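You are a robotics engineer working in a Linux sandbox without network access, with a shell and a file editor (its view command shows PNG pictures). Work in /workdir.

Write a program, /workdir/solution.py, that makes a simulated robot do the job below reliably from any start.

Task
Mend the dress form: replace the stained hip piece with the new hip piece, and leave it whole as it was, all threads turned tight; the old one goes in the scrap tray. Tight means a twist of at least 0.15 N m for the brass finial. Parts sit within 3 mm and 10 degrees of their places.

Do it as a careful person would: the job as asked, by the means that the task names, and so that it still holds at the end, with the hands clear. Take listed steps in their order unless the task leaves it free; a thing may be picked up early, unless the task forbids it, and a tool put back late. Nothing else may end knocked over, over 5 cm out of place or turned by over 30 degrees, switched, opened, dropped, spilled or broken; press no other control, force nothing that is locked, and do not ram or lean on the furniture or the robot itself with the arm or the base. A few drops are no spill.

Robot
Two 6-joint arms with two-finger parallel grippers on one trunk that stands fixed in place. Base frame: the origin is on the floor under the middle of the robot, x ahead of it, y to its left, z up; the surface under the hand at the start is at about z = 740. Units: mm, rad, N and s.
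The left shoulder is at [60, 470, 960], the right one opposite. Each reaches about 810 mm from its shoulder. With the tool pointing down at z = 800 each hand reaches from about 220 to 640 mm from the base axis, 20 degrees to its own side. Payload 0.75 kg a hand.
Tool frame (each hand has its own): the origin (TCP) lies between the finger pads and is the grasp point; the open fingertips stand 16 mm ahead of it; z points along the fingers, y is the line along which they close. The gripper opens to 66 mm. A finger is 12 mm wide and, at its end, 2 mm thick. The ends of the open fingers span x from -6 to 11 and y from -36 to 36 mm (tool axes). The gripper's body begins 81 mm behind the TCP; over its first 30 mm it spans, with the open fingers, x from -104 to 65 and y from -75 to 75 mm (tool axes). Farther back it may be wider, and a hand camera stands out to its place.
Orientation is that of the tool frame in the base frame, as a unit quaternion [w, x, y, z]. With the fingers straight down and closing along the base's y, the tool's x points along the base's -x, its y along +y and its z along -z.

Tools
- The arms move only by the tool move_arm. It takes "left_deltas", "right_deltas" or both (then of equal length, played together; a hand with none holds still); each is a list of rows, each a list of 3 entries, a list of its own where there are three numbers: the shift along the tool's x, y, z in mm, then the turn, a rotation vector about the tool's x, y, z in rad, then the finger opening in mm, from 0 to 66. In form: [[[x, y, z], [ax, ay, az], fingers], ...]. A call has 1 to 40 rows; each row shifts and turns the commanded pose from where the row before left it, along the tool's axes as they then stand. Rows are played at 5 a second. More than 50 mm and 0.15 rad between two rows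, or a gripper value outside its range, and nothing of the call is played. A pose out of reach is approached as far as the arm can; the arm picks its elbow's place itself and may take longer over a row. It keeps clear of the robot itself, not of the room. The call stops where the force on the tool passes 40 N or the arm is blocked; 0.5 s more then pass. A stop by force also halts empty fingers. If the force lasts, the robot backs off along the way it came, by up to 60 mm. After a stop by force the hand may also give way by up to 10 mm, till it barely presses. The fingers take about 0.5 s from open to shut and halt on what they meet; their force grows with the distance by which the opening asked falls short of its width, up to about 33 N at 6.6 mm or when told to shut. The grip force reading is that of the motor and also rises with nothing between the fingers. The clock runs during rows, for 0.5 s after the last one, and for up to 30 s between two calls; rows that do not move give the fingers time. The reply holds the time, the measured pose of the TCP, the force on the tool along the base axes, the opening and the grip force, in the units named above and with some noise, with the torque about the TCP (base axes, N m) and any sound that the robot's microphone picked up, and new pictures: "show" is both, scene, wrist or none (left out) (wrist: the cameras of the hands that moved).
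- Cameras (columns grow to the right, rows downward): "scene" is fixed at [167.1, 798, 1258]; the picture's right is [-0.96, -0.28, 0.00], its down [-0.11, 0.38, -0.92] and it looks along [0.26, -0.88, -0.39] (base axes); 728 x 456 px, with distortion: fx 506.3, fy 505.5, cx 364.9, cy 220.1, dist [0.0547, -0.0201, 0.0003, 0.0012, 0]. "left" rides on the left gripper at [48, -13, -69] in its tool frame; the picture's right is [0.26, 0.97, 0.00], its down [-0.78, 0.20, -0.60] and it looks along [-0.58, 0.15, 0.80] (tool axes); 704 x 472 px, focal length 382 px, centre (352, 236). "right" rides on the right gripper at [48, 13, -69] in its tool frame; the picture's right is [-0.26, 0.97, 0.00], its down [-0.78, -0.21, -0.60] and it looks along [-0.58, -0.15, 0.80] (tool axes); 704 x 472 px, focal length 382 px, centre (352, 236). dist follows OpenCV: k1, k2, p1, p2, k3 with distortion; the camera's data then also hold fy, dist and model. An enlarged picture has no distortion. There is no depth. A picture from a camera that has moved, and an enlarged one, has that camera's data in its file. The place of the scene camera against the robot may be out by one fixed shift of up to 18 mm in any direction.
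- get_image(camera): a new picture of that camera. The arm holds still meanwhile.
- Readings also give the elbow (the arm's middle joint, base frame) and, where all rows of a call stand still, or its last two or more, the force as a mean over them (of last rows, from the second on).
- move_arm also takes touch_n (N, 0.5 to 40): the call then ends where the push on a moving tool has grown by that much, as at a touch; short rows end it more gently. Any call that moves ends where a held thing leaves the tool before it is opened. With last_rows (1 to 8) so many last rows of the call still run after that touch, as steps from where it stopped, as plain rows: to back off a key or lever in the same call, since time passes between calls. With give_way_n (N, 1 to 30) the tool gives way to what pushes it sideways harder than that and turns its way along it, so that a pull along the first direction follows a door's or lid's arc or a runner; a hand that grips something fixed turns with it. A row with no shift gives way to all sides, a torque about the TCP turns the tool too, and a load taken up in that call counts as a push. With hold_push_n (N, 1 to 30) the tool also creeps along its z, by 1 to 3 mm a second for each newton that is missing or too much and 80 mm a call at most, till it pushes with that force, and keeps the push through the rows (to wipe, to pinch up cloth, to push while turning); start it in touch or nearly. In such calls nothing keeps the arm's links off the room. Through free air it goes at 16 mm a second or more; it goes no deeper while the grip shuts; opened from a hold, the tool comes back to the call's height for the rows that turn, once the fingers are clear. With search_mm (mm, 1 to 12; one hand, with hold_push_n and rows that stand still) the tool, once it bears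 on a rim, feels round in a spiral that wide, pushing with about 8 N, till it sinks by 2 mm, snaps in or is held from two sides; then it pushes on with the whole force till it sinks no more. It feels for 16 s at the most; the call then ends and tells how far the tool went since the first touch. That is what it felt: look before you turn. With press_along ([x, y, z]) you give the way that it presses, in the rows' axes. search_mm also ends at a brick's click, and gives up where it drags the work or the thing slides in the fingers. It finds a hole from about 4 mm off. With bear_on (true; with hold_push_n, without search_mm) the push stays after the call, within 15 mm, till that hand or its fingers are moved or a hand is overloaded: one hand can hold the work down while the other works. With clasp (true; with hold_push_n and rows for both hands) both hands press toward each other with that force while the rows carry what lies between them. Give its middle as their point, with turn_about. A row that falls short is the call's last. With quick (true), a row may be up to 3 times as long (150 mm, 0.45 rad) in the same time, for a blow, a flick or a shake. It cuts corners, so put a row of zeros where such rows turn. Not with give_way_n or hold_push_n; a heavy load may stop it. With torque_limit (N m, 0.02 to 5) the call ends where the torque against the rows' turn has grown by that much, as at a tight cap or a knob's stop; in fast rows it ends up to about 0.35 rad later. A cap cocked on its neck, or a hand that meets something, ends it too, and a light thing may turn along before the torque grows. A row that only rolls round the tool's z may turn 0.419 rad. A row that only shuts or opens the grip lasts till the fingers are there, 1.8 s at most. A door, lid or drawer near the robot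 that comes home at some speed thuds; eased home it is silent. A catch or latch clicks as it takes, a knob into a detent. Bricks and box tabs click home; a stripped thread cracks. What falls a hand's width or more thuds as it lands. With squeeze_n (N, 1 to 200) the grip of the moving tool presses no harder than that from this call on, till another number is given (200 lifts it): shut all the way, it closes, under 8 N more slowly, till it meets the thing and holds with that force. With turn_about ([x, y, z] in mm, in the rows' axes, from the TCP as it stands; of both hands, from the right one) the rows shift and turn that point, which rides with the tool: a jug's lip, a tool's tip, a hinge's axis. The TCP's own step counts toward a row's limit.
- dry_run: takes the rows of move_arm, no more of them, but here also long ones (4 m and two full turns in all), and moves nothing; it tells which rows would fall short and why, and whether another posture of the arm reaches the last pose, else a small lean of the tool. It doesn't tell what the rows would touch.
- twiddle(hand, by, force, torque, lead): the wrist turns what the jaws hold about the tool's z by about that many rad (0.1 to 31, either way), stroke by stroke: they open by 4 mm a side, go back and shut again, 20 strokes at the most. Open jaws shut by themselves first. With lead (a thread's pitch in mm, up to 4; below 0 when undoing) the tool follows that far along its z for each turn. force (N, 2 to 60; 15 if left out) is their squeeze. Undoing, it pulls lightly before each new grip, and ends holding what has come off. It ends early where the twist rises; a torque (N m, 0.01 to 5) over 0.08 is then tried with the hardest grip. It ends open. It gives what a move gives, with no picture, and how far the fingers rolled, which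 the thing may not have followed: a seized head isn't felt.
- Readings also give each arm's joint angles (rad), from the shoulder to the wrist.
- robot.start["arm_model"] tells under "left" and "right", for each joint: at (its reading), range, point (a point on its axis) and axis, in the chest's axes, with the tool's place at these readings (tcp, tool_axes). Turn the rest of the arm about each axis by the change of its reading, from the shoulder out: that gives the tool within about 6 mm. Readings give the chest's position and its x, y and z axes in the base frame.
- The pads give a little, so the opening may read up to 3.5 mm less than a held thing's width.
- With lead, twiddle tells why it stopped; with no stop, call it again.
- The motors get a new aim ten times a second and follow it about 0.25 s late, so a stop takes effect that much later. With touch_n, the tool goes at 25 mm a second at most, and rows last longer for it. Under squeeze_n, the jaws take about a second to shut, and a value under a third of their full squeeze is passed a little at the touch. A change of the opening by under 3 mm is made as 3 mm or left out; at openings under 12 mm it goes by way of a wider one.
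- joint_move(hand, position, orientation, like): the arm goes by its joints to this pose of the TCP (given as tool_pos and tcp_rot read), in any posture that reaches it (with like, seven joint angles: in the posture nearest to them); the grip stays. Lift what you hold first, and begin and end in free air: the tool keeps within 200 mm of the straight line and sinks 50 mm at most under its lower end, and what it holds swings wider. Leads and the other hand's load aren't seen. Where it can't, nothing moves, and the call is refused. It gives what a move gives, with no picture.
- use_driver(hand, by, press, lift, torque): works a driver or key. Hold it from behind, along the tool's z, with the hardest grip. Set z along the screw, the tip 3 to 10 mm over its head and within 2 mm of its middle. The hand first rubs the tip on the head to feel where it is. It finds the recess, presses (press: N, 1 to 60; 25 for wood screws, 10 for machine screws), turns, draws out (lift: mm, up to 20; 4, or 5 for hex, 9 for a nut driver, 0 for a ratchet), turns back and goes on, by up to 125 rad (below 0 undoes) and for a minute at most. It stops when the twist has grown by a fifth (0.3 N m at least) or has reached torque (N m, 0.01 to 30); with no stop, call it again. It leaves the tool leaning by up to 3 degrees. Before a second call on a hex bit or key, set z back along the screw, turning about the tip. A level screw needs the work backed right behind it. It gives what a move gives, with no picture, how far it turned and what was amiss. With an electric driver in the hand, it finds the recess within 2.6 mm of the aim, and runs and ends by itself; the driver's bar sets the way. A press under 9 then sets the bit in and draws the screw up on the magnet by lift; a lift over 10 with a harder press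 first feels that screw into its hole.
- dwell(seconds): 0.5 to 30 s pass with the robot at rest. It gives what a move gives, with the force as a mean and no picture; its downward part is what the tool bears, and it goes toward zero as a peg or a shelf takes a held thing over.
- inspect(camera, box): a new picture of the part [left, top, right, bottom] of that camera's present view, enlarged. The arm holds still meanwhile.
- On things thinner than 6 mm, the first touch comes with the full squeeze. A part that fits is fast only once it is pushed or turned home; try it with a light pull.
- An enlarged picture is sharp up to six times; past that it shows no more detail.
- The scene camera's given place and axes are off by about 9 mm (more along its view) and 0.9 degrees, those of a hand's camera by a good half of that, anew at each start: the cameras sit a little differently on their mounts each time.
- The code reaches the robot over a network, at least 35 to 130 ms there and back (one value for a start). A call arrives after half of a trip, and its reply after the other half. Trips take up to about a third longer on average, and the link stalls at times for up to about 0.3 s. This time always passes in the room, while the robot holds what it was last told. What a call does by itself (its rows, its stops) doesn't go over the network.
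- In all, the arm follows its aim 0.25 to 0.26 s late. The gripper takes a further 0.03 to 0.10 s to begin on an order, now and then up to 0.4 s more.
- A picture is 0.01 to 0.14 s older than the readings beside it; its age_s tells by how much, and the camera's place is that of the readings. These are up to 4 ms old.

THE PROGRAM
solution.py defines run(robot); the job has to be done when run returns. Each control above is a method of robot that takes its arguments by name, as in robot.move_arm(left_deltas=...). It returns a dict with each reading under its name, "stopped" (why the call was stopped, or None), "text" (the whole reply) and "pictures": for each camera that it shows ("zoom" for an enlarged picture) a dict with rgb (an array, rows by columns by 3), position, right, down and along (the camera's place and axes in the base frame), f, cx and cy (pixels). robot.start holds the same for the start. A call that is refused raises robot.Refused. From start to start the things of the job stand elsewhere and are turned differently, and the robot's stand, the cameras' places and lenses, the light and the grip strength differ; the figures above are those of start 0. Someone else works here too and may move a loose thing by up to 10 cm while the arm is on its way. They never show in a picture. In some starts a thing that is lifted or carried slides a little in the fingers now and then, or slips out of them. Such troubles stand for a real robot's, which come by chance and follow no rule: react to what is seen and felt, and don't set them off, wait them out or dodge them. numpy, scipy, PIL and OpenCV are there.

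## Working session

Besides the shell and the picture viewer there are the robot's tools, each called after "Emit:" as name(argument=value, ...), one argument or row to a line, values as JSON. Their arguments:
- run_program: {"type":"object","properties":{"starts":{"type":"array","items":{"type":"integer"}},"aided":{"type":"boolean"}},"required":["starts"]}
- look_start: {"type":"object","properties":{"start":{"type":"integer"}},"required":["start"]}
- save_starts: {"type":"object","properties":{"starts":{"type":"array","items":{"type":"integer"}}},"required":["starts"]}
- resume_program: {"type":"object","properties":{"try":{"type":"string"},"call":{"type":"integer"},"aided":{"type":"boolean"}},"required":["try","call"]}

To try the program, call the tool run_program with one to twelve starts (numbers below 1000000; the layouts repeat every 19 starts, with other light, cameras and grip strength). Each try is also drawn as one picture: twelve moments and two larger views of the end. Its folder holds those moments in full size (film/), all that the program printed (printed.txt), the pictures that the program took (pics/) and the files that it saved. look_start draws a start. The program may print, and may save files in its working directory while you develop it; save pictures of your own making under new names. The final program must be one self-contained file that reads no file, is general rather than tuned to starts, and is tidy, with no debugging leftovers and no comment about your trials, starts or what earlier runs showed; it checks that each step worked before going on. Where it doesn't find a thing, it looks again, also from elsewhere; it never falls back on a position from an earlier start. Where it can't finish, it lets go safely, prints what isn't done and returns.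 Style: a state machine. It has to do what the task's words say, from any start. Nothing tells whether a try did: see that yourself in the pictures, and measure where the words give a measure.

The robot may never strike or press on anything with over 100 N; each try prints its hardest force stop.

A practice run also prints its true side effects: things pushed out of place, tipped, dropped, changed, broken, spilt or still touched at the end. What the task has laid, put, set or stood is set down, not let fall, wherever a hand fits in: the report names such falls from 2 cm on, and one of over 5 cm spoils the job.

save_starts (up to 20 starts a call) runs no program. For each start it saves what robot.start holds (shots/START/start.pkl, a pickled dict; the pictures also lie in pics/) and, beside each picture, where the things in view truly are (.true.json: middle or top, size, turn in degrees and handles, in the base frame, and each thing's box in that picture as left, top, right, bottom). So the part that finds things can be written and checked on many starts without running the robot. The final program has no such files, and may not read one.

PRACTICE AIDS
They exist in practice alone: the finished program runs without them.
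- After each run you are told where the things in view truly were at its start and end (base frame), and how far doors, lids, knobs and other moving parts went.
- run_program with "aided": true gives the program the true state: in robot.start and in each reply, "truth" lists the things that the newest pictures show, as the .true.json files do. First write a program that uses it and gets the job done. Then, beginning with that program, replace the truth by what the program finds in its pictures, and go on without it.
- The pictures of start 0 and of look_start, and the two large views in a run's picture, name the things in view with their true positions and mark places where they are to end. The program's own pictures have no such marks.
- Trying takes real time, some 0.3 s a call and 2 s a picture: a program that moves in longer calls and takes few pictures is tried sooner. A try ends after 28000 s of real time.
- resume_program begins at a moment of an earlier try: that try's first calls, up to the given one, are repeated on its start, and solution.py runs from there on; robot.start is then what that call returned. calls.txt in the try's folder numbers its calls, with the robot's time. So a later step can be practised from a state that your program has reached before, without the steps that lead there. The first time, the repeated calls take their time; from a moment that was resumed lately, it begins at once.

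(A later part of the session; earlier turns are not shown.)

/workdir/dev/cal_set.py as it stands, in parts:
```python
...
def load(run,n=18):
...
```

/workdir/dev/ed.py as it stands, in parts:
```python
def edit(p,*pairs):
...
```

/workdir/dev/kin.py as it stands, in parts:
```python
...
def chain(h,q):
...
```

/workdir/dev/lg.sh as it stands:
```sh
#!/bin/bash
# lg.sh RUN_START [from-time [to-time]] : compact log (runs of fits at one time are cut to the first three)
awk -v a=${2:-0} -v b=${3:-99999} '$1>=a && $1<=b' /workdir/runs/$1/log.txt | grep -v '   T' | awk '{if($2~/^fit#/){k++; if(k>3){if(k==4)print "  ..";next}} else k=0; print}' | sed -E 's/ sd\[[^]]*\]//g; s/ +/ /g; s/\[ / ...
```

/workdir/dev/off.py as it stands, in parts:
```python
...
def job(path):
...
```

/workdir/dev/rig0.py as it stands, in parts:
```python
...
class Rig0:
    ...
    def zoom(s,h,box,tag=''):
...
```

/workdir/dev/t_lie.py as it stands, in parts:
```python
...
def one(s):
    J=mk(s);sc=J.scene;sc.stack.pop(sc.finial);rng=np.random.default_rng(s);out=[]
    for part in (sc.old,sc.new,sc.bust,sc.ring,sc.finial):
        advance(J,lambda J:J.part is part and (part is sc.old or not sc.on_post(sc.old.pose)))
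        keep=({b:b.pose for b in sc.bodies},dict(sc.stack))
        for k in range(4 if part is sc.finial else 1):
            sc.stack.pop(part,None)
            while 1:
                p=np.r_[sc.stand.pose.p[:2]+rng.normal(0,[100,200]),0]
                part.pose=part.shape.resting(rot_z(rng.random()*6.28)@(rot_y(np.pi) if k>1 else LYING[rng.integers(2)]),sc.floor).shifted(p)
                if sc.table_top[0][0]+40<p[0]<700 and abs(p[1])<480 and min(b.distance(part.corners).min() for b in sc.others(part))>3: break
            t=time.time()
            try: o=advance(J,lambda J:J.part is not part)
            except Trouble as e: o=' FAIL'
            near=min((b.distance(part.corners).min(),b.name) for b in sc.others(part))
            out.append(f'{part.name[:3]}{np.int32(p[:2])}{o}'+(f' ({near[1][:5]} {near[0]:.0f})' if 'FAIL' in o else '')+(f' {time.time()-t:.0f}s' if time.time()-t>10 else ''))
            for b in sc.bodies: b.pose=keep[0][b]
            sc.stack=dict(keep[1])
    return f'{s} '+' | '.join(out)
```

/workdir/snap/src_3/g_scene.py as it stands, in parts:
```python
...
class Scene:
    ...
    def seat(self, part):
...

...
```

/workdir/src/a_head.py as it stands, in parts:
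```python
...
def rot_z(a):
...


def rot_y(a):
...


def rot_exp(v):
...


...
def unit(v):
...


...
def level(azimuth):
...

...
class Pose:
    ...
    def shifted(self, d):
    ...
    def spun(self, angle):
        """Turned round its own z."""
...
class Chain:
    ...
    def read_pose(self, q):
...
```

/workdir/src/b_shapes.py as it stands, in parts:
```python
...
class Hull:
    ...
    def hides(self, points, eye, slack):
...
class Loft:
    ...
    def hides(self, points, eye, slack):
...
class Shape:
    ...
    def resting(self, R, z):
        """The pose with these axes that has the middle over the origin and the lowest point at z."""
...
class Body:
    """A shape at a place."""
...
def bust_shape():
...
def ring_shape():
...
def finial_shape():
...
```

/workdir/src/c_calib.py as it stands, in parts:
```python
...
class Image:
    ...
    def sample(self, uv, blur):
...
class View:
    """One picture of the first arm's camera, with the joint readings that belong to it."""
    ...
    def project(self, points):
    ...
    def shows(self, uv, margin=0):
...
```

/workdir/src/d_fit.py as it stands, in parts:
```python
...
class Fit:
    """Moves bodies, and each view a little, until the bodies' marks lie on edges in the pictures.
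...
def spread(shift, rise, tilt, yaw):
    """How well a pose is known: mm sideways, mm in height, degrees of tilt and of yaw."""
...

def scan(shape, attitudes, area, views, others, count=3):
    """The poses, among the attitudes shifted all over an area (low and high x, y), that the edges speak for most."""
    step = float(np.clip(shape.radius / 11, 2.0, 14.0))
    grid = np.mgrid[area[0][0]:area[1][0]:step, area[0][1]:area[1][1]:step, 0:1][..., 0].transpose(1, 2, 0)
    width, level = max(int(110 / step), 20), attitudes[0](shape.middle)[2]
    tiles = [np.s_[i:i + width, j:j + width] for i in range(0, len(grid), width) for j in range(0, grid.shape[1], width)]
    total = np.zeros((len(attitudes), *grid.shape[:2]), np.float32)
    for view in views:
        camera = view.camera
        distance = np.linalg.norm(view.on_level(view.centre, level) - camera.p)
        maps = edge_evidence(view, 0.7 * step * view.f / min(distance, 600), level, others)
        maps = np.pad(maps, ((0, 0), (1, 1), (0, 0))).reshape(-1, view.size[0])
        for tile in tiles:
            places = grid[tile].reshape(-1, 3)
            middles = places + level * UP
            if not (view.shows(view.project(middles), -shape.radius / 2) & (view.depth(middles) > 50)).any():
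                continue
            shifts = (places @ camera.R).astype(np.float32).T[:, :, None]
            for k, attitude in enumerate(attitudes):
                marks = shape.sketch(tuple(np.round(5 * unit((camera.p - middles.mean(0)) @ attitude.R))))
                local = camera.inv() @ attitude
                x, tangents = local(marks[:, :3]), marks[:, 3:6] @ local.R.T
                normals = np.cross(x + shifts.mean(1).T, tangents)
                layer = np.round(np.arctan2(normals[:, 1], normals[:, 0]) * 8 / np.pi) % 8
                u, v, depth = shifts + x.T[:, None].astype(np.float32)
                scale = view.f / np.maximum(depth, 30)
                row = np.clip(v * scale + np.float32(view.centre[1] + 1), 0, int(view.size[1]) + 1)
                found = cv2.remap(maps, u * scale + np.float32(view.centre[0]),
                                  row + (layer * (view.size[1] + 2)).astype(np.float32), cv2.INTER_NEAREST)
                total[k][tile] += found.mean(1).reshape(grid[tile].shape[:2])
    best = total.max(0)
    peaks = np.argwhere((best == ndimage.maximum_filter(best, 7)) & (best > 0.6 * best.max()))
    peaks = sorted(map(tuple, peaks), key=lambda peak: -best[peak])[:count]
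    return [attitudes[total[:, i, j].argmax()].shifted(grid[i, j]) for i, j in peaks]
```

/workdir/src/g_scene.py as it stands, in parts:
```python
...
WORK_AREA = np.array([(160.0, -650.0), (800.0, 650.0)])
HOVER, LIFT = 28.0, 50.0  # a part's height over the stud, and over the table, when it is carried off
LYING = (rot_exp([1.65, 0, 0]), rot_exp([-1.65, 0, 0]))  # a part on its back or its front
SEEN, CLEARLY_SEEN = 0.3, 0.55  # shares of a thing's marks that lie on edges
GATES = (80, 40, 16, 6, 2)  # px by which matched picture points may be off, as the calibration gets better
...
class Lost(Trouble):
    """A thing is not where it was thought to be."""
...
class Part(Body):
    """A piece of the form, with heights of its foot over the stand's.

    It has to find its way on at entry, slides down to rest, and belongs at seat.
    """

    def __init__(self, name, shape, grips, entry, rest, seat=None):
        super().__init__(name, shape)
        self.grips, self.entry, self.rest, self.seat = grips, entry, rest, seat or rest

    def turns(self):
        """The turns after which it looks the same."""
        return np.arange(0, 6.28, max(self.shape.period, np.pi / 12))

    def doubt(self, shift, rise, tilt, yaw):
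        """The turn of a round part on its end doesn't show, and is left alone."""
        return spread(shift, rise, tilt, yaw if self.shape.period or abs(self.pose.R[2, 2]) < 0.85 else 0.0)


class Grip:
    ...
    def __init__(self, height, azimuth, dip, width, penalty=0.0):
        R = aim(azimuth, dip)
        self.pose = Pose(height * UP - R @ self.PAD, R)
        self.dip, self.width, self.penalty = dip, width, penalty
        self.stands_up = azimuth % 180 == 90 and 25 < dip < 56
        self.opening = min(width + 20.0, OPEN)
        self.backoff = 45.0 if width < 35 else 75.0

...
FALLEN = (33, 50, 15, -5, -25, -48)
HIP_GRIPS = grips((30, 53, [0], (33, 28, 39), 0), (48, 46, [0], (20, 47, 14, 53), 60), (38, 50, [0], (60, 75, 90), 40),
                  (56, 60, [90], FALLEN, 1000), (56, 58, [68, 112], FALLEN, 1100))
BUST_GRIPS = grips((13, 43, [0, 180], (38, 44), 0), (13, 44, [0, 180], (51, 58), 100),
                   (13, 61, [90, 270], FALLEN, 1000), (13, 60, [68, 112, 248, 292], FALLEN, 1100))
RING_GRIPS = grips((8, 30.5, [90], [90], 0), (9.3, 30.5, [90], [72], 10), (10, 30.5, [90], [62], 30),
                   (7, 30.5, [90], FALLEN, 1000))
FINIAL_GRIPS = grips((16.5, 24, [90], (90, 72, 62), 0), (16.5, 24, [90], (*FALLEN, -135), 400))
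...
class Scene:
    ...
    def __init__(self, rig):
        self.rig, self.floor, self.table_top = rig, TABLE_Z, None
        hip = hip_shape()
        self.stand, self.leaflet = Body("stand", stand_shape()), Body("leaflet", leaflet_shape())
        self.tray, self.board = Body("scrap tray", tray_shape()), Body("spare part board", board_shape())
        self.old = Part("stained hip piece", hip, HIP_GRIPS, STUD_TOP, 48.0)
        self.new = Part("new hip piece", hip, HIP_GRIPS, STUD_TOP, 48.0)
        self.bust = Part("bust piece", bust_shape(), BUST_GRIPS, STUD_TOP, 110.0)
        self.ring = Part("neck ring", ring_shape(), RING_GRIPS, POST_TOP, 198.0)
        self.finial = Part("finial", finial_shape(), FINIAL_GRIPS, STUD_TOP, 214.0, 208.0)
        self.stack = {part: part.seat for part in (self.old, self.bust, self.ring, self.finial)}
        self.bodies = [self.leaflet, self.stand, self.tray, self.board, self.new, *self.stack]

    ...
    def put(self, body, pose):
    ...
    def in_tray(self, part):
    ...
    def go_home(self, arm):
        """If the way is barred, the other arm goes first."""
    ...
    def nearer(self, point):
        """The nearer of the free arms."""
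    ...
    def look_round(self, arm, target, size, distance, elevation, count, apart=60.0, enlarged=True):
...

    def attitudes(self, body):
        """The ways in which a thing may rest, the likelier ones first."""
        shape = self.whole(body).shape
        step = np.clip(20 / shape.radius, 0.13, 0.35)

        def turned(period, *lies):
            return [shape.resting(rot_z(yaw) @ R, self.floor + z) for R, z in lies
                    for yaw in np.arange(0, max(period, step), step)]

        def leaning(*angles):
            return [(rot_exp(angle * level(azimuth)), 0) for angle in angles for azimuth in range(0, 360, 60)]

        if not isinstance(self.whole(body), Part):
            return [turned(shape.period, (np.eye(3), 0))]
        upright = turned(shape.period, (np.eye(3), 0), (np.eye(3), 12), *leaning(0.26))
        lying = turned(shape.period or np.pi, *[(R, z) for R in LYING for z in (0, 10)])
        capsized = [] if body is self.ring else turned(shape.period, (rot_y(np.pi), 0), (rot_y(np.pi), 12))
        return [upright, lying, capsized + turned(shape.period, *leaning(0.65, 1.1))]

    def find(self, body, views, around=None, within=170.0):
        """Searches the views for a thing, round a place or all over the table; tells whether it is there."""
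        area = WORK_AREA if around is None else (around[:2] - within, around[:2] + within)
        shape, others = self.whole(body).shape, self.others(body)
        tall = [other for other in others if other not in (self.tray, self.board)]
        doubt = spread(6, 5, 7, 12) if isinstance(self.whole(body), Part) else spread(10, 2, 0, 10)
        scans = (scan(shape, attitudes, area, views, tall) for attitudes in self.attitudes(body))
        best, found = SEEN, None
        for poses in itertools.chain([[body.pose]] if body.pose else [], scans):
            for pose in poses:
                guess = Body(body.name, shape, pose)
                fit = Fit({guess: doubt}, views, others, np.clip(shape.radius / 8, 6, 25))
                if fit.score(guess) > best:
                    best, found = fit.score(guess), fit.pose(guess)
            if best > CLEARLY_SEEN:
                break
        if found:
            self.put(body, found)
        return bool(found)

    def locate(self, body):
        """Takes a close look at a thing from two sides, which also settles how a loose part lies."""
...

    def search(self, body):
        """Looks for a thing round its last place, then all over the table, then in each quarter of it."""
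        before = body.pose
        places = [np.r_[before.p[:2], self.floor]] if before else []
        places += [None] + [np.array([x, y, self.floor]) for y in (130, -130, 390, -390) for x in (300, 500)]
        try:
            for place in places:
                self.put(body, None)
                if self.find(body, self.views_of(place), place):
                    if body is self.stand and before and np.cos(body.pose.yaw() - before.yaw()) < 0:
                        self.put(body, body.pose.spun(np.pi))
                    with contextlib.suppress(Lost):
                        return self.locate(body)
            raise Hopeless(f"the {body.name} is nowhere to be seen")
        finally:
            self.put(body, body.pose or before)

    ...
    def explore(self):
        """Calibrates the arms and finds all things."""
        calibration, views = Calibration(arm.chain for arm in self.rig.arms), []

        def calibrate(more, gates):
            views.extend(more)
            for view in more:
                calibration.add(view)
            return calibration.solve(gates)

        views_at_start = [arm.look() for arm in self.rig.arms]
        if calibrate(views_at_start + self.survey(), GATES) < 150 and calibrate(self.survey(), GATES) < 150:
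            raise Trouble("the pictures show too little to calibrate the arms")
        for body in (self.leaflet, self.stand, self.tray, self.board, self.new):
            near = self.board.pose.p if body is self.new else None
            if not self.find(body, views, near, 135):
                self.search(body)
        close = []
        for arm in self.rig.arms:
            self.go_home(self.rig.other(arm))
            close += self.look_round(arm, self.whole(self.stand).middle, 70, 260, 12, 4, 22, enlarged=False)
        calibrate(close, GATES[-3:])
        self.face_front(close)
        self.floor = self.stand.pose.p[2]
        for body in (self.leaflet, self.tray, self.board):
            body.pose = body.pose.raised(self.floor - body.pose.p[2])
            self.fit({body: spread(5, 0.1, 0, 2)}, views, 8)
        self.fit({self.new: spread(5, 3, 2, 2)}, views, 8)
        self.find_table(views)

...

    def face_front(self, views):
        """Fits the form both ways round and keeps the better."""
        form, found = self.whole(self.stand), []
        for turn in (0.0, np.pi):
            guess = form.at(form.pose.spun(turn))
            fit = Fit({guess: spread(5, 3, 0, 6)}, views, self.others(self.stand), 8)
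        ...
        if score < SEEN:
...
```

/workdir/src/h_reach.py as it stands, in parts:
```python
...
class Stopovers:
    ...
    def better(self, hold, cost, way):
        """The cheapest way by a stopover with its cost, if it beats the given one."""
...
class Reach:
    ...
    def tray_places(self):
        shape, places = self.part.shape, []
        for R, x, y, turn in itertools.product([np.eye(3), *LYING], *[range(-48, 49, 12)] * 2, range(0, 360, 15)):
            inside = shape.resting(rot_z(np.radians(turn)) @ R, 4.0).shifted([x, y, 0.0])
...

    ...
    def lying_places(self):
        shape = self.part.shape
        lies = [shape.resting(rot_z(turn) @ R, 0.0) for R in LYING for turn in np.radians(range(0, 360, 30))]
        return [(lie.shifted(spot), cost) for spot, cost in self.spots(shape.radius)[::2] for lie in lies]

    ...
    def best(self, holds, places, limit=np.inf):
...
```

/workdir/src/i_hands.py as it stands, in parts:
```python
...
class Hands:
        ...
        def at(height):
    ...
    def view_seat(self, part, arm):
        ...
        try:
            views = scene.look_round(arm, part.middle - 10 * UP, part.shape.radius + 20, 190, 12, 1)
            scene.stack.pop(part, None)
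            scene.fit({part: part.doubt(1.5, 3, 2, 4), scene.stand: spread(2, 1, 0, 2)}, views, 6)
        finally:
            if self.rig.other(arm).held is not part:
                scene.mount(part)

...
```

```bash
cd /workdir; W=150 dev/lg.sh 036_start3 754 800; echo; W=150 dev/lg.sh 036_start3 1060 1130; grep "   T" runs/036_start3/log.txt | awk '$1>690 && $1<830' | sed -E 's/ T .*(bust piece[^;]*).*/ \1/'
```

```text
 754.9 glide left [530 36 824] rest[0.6 -1.3 3.2] F [-0.1, 0, -1.1]
 754.9 fit#93 1 bust s0.67 n256 d[1.3 -0.7 0.2 -0.3 -0.4 0.2]
 754.9 == put call 323 bust
 754.9 way left dip-5 az-101 cost1253 [427.1 -53.7 850.5] yaw-32 tilt0.0 1s
 766.2 go left [-0.67 0.78 1.3 -1.92 1.18 2.18] err [0.1 0.3 2.7]
 766.2 fit#94 1 bust s0.65 n247 d[0.5 -1.7 0.9 1.1 -2 -3.5]
 771.0 go right [0.43 0.02 1.94 1.11 0.9 -1.66] err [-1.2 0.1 -0.5]
 776.5 go right [1.27 0.02 1.95 1.95 -0.79 -1.56] err [0 -0.1 0.4]
 776.5 fit#95 2 bust s0.70 n462 d[0.6 -0.2 0 -0.1 -0.2 -0.3] | stand s0.70 n149 d[0.1 0 0.1 0 0 -1.7]
 778.7 glide left [428 -41 980] rest[-0.2 0.3 0.3] F [0.5, -0.9, -1.7]
 778.7 settle left [-0.2 0.3 -0.7 -0.2 0.1 0.1] -> [-0.2 0.3 -0.7 -0.2 0.1 0.1] miss 0.4 n0
 778.7 fit#96 1 bust s0.76 n215 d[0 -0.2 -0.1 -0.1 0.2 -0] | stand s0.67 n53 d[-0.1 0.1 0 0 0 -0]
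 781.0 glide left [428 -41 968] rest[0.7 0.2 0.3] F [-1, -1.4, -1.4]
 783.7 glide left [428 -41 952] rest[0.3 0.3 -0.2] F [-0.4, -0.9, -0.4]
 786.7 glide left [428 -41 913] rest[-0.4 0.4 0] F [0.2, 0.1, -0.7]
 789.6 glide left [428 -41 873] rest[0 0.1 1.2] F [0.5, 1.2, -1.5]
 791.0 glide left [428 -41 867] rest[0 0.2 0.3] F [0.2, 1, -0.8]
 792.6 glide left [428 -41 862] rest[0 0 -0.7] F [-0.9, -0.3, 0]
 794.3 jaws left 66.0 {} 66.1
 799.4 go right [1.25 0.21 2.09 1.69 -0.66 -1.17] err [0.5 -0.8 -1.4]
 799.4 fit#97 1 bust s0.74 n252 d[-0.2 0.4 0.2 0 0 0] | stand s0.74 n110 d[0 0.2 -0.1 0 0 1.3]
 799.4 == decide call 343 
 799.4 == take call 343 neck ring
 799.4 way right dip72 az102 cost40 [288.3 -113.9 740.2] yaw12 tilt0.6 2s

1060.0 jaws right 44.0 {} 43.8
1062.1 fit#129 1 finial s0.69 n152 d[-5.3 1.6 -0.5 -5.2 0 -0.4]
1062.1 == decide call 455 
1062.1 == take call 455 finial
1062.1 way right dip33 az-90 cost420 [510.7 -438.5 753.5] yaw180 tilt89.3 0s
1071.1 go right [-0.34 0.59 1.5 0.52 1.31 1] err [-1.8 0.6 0.2]
1071.1 fit#130 1 finial s0.62 n204 d[-0.2 -0.6 -0.3 0.3 0 -0.3]
1073.0 go right [-0.26 0.67 1.58 0.57 1.14 0.96] err [-1.1 -0.5 -1.5]
1073.0 fit#131 1 finial s0.60 n188 d[0 -0.2 0.2 -0.1 0 -0]
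1074.3 settle right [-1.5 -1.5 -1.8 0.3 0.1 -0] -> [0.3 0.6 -0.5 1 -0.4 -0.2] miss 1.0 n1
1076.4 glide right [510 -462 761] rest[0.2 -0.5 0] F [-0.1, 0.4, -0.2]
1076.4 fit#132 1 finial s0.54 n180 d[-0.2 0.1 0 0.1 0 0.1]
1076.4 settle right [0.1 -0.4 -0.1 0.2 0.1 0.1] -> [0.1 -0.4 -0.1 0.2 0.1 0.1] miss 0.4 n0
1078.1 jaws right 0 {'squeeze_n': 28.0} 23.8
1081.2 glide right [509 -462 812] rest[0.9 -0.1 2] F [0.4, 0.3, -1.3]
1081.2 fit#133 1 finial s0.51 n167 d[-0.7 0.2 0.3 0.4 0.1 0.3]
1081.2 == put call 465 finial
1081.2 way right dip33 az100 cost415 [425 -52.4 954.4] yaw10 tilt0.0 0s
1092.9 go right [0.55 0.43 1.44 1.04 1.12 -1.65] err [0.3 1.1 1.1]
1092.9 fit#134 1 finial s0.54 n172 d[0 0 0 0.3 0.7 -0]
1097.9 go left [-0.68 0.26 1.72 -1.2 0.65 1.56] err [-0.5 1.5 1]
1103.3 go left [-1.32 0.36 1.57 -2.04 -0.88 1.59] err [-0.5 -1.5 -1.2]
1103.3 fit#135 2 finial s0.58 n312 d[-1.2 1.3 -0.1 0.8 0.2 -0] | stand s0.51 n445 d[1.3 -0.2 0.3 0 0 2.2]
1105.5 glide right [429 -61 991] rest[0.1 0.1 0.3] F [-1, -1, -0.2]
1105.5 settle right [0.1 0.1 -0.7 0.3 0.1 0.1] -> [0.1 0.1 -0.7 0.3 0.1 0.1] miss 0.3 n0
1105.5 fit#136 1 finial s0.62 n140 d[0.6 -0.7 0.2 -1.4 -0.9 -0] | stand s0.50 n214 d[-0.2 0 -0.1 0 0 -0.1]
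1110.3 settle right [-0.3 0.2 -1.3 1.7 1.1 0] -> [-0.2 -0.6 0.2 1.6 0.3 0.3] miss 0.8 n4
1110.3 fit#137 1 finial s0.61 n143 d[0.2 -0.2 0 -0.3 -0.2 -0] | stand s0.50 n216 d[-0.2 -0.1 -0.1 0 0 -0]
1112.7 glide right [428 -61 978] rest[-0.7 0.8 -3.6] F [-1.1, 0.1, -0.6]
1114.5 glide right [428 -61 975] rest[-0.5 0.4 -1.7] F [-1.3, -1.8, 0.3]
1115.6 glide right [428 -61 976] rest[-0.4 0.4 -1.2] F [-0.5, -0.7, -0.1]
1117.3 jaws right 44.0 {} 43.8
1120.9 go left [-1.3 0.38 1.53 -2.15 -0.87 1.68] err [0.5 0.6 0.6]
1120.9 fit#138 1 finial s0.57 n186 d[0.4 -0.6 0.3 -0.4 -0.7 -0] | stand s0.55 n189 d[-1.2 -0.2 0.2 0 0 -1.2]
1120.9 == decide call 487 
1120.9 == tighten call 487 
1126.0 go right [0 -0.51 1.87 0 1.5 -0.3] err [1.3 1.7 -0.3]
 695.0    bust piece [521.0, 72.0, 828.0] -1.0 8
 702.0    bust piece [516.0, 5.0, 763.0] -37.0 88
 741.0    bust piece [516.0, 5.0, 763.0] -37.0 88
 741.0    bust piece [516.0, 5.0, 763.0] -37.0 88
 754.9    bust piece [517.0, 6.0, 810.0] -37.0 88
 799.4    bust piece [426.0, -60.0, 894.0] -35.0 0
 799.4    bust piece [426.0, -60.0, 894.0] -35.0 0
 821.8    bust piece [426.0, -60.0, 894.0] -35.0 0
```

```bash
cd /workdir; cp -r src snap/src_9; cd dev; python3 - <<'E'
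from ed import edit
edit('src/d_fit.py',
('''def scan(shape, attitudes, area, views, others, count=3):
    """The poses, among the attitudes shifted all over an area (low and high x, y), that the edges speak for most."""''',
'''def scan(shape, attitudes, area, views, others, places=3, each=1):
    """Shifts attitudes all over an area (low and high x, y); returns some at each place that edges speak for most."""'''),
('''            places = grid[tile].reshape(-1, 3)
            middles = places + level * UP
''','''            spots = grid[tile].reshape(-1, 3)
            middles = spots + level * UP
'''),
('shifts = (places @ camera.R)','shifts = (spots @ camera.R)'),
('''key=lambda peak: -best[peak])[:count]
    return [attitudes[total[:, i, j].argmax()].shifted(grid[i, j]) for i, j in peaks]
''','''key=lambda peak: -best[peak])[:places]
    return [attitudes[k].shifted(grid[i, j]) for i, j in peaks for k in np.argsort(-total[:, i, j])[:each]]


def stain_share(body, views, others):
    """How much of a piece's cloth, as far as it shows, is far bluer than the rest."""
    solid, stained = body.shape.solids[0], [[False]]
    cloth, normals = body.pose(solid.grid[1:-1].reshape(-1, 3)), solid.normals[1:-1].reshape(-1, 3) @ body.pose.R.T
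    for view in views:
        eye = view.camera.p
        points = cloth[((unit(eye - cloth) * normals).sum(1) > 0.45) & view.shows(view.project(cloth))]
        for other in (*view.hands, *others):
            points = points[~other.hides(points, eye, -2.0)]
        if len(points) > 30:
            yellowness = view.image.sample(view.project(points), 1.5)[:, 2]
            stained.append(yellowness < np.percentile(yellowness, 75) - 0.7)
    return np.concatenate(stained).mean()
'''))
edit('src/g_scene.py',
('''LYING = (rot_exp([1.65, 0, 0]), rot_exp([-1.65, 0, 0]))  # a part on its back or its front
''',''),
('''    It has to find its way on at entry, slides down to rest, and belongs at seat.
    """

    def __init__(self, name, shape, grips, entry, rest, seat=None):
        super().__init__(name, shape)
        self.grips, self.entry, self.rest, self.seat = grips, entry, rest, seat or rest
''','''    It has to find its way on at entry, slides down to rest, and belongs at seat.
    Toppled, it lies turned one way or the other by one of the falls.
    """

    def __init__(self, name, shape, grips, falls, entry, rest, seat=None):
        super().__init__(name, shape)
        self.grips, self.entry, self.rest, self.seat = grips, entry, rest, seat or rest
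        self.lies = [rot_exp(side * np.radians(fall)) for fall in falls for side in (1, -1)]
'''),
(('''        self.old = Part("stained hip piece"''','''        self.stack = {part'''),
'''        self.old, self.new = (Part(name, hip, HIP_GRIPS, [(99, 0, 0), (0, 106, 0)], STUD_TOP, 48.0)
                              for name in ("stained hip piece", "new hip piece"))
        self.bust = Part("bust piece", bust_shape(), BUST_GRIPS, [(90, 0, 0)], STUD_TOP, 110.0)
        self.ring = Part("neck ring", ring_shape(), RING_GRIPS, [(90, 0, 0)], POST_TOP, 198.0)
        self.finial = Part("finial", finial_shape(), FINIAL_GRIPS, [(90, 0, 0)], STUD_TOP, 214.0, 208.0)
'''),
('''                  (56, 60, [90], FALLEN, 1000), (56, 58, [68, 112], FALLEN, 1100))''',
'''                  (30, 53, [0], FALLEN[2:], 900), (56, 60, [90], FALLEN, 1000), (56, 58, [68, 112], FALLEN, 1100))'''),
('''(13, 44, [0, 180], (51, 58), 100),
''','''(13, 44, [0, 180], (51, 58), 100), (13, 43, [0, 180], FALLEN, 900),
'''),
('''        self.stands_up = azimuth % 180 == 90 and 25 < dip < 56
''','''        self.stands_up = azimuth % 90 == 0 and 25 < dip < 56
'''),
(('''    def attitudes(self, body):''','''    def search('''),'''    def attitudes(self, body):
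        """Groups of ways in which a thing may rest: the likeliest first, and for a part all others at the end."""
        shape = self.whole(body).shape
        step = np.clip(20 / shape.radius, 0.13, 0.35)

        def turns(period, step):
            return rot_z(np.arange(0, max(period, step), step))

        def turned(period, lies, heights=(0,)):
            return [shape.resting(yaw @ R, self.floor + z) for R in lies for z in heights for yaw in turns(period, step)]

        if not isinstance(self.whole(body), Part):
            return [turned(shape.period, [np.eye(3)])]
        leaning = [rot_exp(0.26 * level(azimuth)) for azimuth in range(0, 360, 60)]
        anyhow = [rot_y(tilt) @ spin for tilt in np.radians(range(20, 180, 20))
                  for spin in turns(shape.period, 0.35 / np.sin(tilt))]
        return [turned(shape.period, [np.eye(3)], (0, 12)) + turned(shape.period, leaning),
                turned(shape.period or np.pi, body.lies, (0, 10)) + turned(shape.period, [rot_y(np.pi)], (0, 12)),
                turned(2 * np.pi, anyhow, [2])]

    def mistaken(self, body, guess, views):
        """Whether what was found is the other hip piece."""
        if body not in (self.old, self.new):
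            return False
        share = stain_share(guess, views, self.others(self.old, self.new))
        return share < 0.01 if body is self.old else share > 0.04

    def find(self, body, views, around=None, within=170.0):
        """Searches the views for a thing, round a place or all over the table; tells whether it is there."""
        area = WORK_AREA if around is None else (around[:2] - within, around[:2] + within)
        shape, others = self.whole(body).shape, self.others(body)
        tall = [other for other in others if other not in (self.tray, self.board)]
        doubt = spread(6, 5, 7, 12) if isinstance(self.whole(body), Part) else spread(10, 2, 0, 10)
        attitudes, hits = self.attitudes(body), []

        def guesses():
            yield [body.pose] if body.pose else []
            for group in attitudes[:2]:
                yield scan(shape, group, area, views, tall)
            places = np.array([pose(shape.middle) for _, pose in hits])
            for k, place in enumerate(places[:4] if attitudes[2:] else ()):
                if np.linalg.norm(places[:k] - place, axis=1).min(initial=np.inf) > 20:
                    yield scan(shape, attitudes[2], (place - shape.radius / 2, place + shape.radius / 2), views, tall, 1, 5)

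        for poses in guesses():
            for guess in (Body(body.name, shape, pose) for pose in poses):
                fit = Fit({guess: doubt}, views, others, np.clip(shape.radius / 8, 6, 25))
                if not self.mistaken(body, guess.at(fit.pose(guess)), views):
                    hits.append((fit.score(guess), fit.pose(guess)))
            hits.sort(key=lambda hit: -hit[0])
            if hits and hits[0][0] > CLEARLY_SEEN:
                break
        if not hits or hits[0][0] < SEEN:
            return False
        self.put(body, hits[0][1])
        return True

    def locate(self, body):
        """Takes a close look at a thing from two sides, which also settles how a loose part lies."""
        whole = self.whole(body)
        arm = self.nearer(whole.middle)
        self.go_home(self.rig.other(arm))
        loose, radius = isinstance(whole, Part), whole.shape.radius
        views = self.look_round(arm, whole.middle, 10 + 1.1 * radius, 280, 45, 2)
        if loose and not self.find(body, views, whole.middle, radius):
            raise Lost(body)
        if whole is self.bust:
            self.face_front(body, views, spread(3, 3, 4, 4))
        self.fit({body: spread(5, 4, 6, 8) if loose else spread(5, 2, 0, 6)}, views, 8)

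'''),
('self.face_front(close)','self.face_front(self.stand, close, spread(5, 3, 0, 6))'),
(('''    def face_front(self, views):''',None),'''    def face_front(self, body, views, doubt):
        """Fits the bust, or the form with it, both ways round and keeps the better."""
        whole, found = self.whole(body), []
        for turn in (0.0, np.pi):
            guess = whole.at(whole.pose.spun(turn))
            fit = Fit({guess: doubt}, views, self.others(body), 8)
            found.append((fit.score(guess), fit.pose(guess)))
        score, pose = max(found, key=lambda hit: hit[0])
        if score < SEEN:
            raise Lost(body)
        self.put(body, pose)
'''))
edit('src/h_reach.py',
('[np.eye(3), *LYING]','[np.eye(3), *self.part.lies]'),('for R in LYING for turn','for R in self.part.lies for turn'))
edit('src/i_hands.py',
('''            views = scene.look_round(arm, part.middle - 10 * UP, part.shape.radius + 20, 190, 12, 1)
            scene.stack.pop(part, None)
''','''            views = scene.look_round(arm, part.middle - 10 * UP, part.shape.radius + 20, 190, 12, 1)
            scene.stack.pop(part, None)
            if part is scene.bust and self.rig.other(arm).held is not part:
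                scene.face_front(part, views, part.doubt(1.5, 3, 2, 4))
'''))
edit('dev/t_lie.py',('LYING[rng.integers(2)]','part.lies[rng.integers(len(part.lies))]'))
E
cat > t_face.py <<'E'
"front/back margin of the bust and stain shares, on the pictures of past runs"
from pv import *
from off import job
def zoom_at(run,call):
    L=[l.split() for l in open(f'/workdir/runs/{run}/calls.txt')];k=sum(l[3]=='inspect' and int(l[0])<=call for l in L)
    return sorted(glob.glob(f'/workdir/runs/{run}/pics/*zoom.json'))[k-1]
def mkview(f,J):
    p=json.load(open(f));p['rgb']=cv2.imread(f[:-4]+'png')[...,::-1]
    a=min(J.rig.arms,key=lambda a:np.linalg.norm((a.chain.read_pose(a.q)@a.chain.mount).p-p['position']))
    if np.linalg.norm((a.chain.read_pose(a.q)@a.chain.mount).p-p['position'])>2: return None
    return View(p,[a,J.rig.other(a)])
R=[os.path.basename(d) for d in sorted(glob.glob('/workdir/runs/03[346]_start*'))]
def one(i):
    run=R[i];o=run;prev=None
    for f in sorted(glob.glob(f'/workdir/runs/{run}/s[0-9]*.pkl'),key=lambda f:int(os.path.basename(f)[1:-4])):
        call=int(os.path.basename(f)[1:-4]);J=job(f);sc=J.scene
        now={b.name:(b in sc.stack,sc.in_tray(b)) for b in (sc.bust,sc.new,sc.old)}
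        for b in (sc.bust,sc.new,sc.old):
            if prev and any(now[b.name]) and not any(prev[b.name]):
                v=mkview(zoom_at(run,call),J)
                if v is None: continue
                keep=dict(sc.stack);sc.stack.pop(b,None)
                if b is sc.bust:
                    S=[]
                    for t in (0,np.pi):
                        g=b.at(b.pose.spun(t));S.append(Fit({g:b.doubt(1.5,3,2,4)},[v],sc.others(b),8).score(g))
                    o+=f' | bust {S[0]:.2f} vs {S[1]:.2f}'
                else: o+=f' | {b.name[:3]} {stain_share(b,[v],sc.others(b)):.3f}'
                sc.stack=keep
        prev=now
    return o
E
python3 r.py t_face $(seq 0 25)
```

```text
033_start12 | sta 0.036 | new 0.000 | bust 0.64 vs 0.50
033_start17
033_start2 | sta 0.075 | new 0.000 | bust 0.72 vs 0.52
033_start3 | sta 0.076 | new 0.000 | bust 0.66 vs 0.50
033_start4 | sta 0.027 | new 0.000 | bust 0.72 vs 0.58
033_start6 | sta 0.021 | new 0.000
033_start7 | sta 0.041 | new 0.000 | bust 0.73 vs 0.56
033_start8 | sta 0.097 | sta 0.019 | new 0.000 | bust 0.70 vs 0.63
034_start10
034_start11 | sta 0.000 | new 0.000
034_start13
034_start14 | sta 0.006 | new 0.000 | bust 0.72 vs 0.46
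034_start15 | sta 0.134 | new 0.000
034_start16 | sta 0.337 | sta 0.055 | new 0.000
034_start17 | sta 0.000 | new 0.000 | bust 0.71 vs 0.63
034_start18 | sta 0.014 | new 0.000 | bust 0.69 vs 0.51
036_start0 | sta 0.000 | new 0.000 | bust 0.76 vs 0.70
036_start1
036_start11 | sta 0.000 | new 0.000
036_start13 | sta 0.000
036_start2 | sta 0.121 | new 0.000 | bust 0.70 vs 0.50
036_start3 | sta 0.072 | new 0.000 | bust 0.74 vs 0.59
036_start4 | sta 0.025 | new 0.000 | bust 0.62 vs 0.77
036_start5 | sta 0.000 | new 0.000 | bust 0.71 vs 0.58
036_start6 | sta 0.476 | new 0.000
036_start9 | sta 0.115 | new 0.000 | bust 0.75 vs 0.58
```

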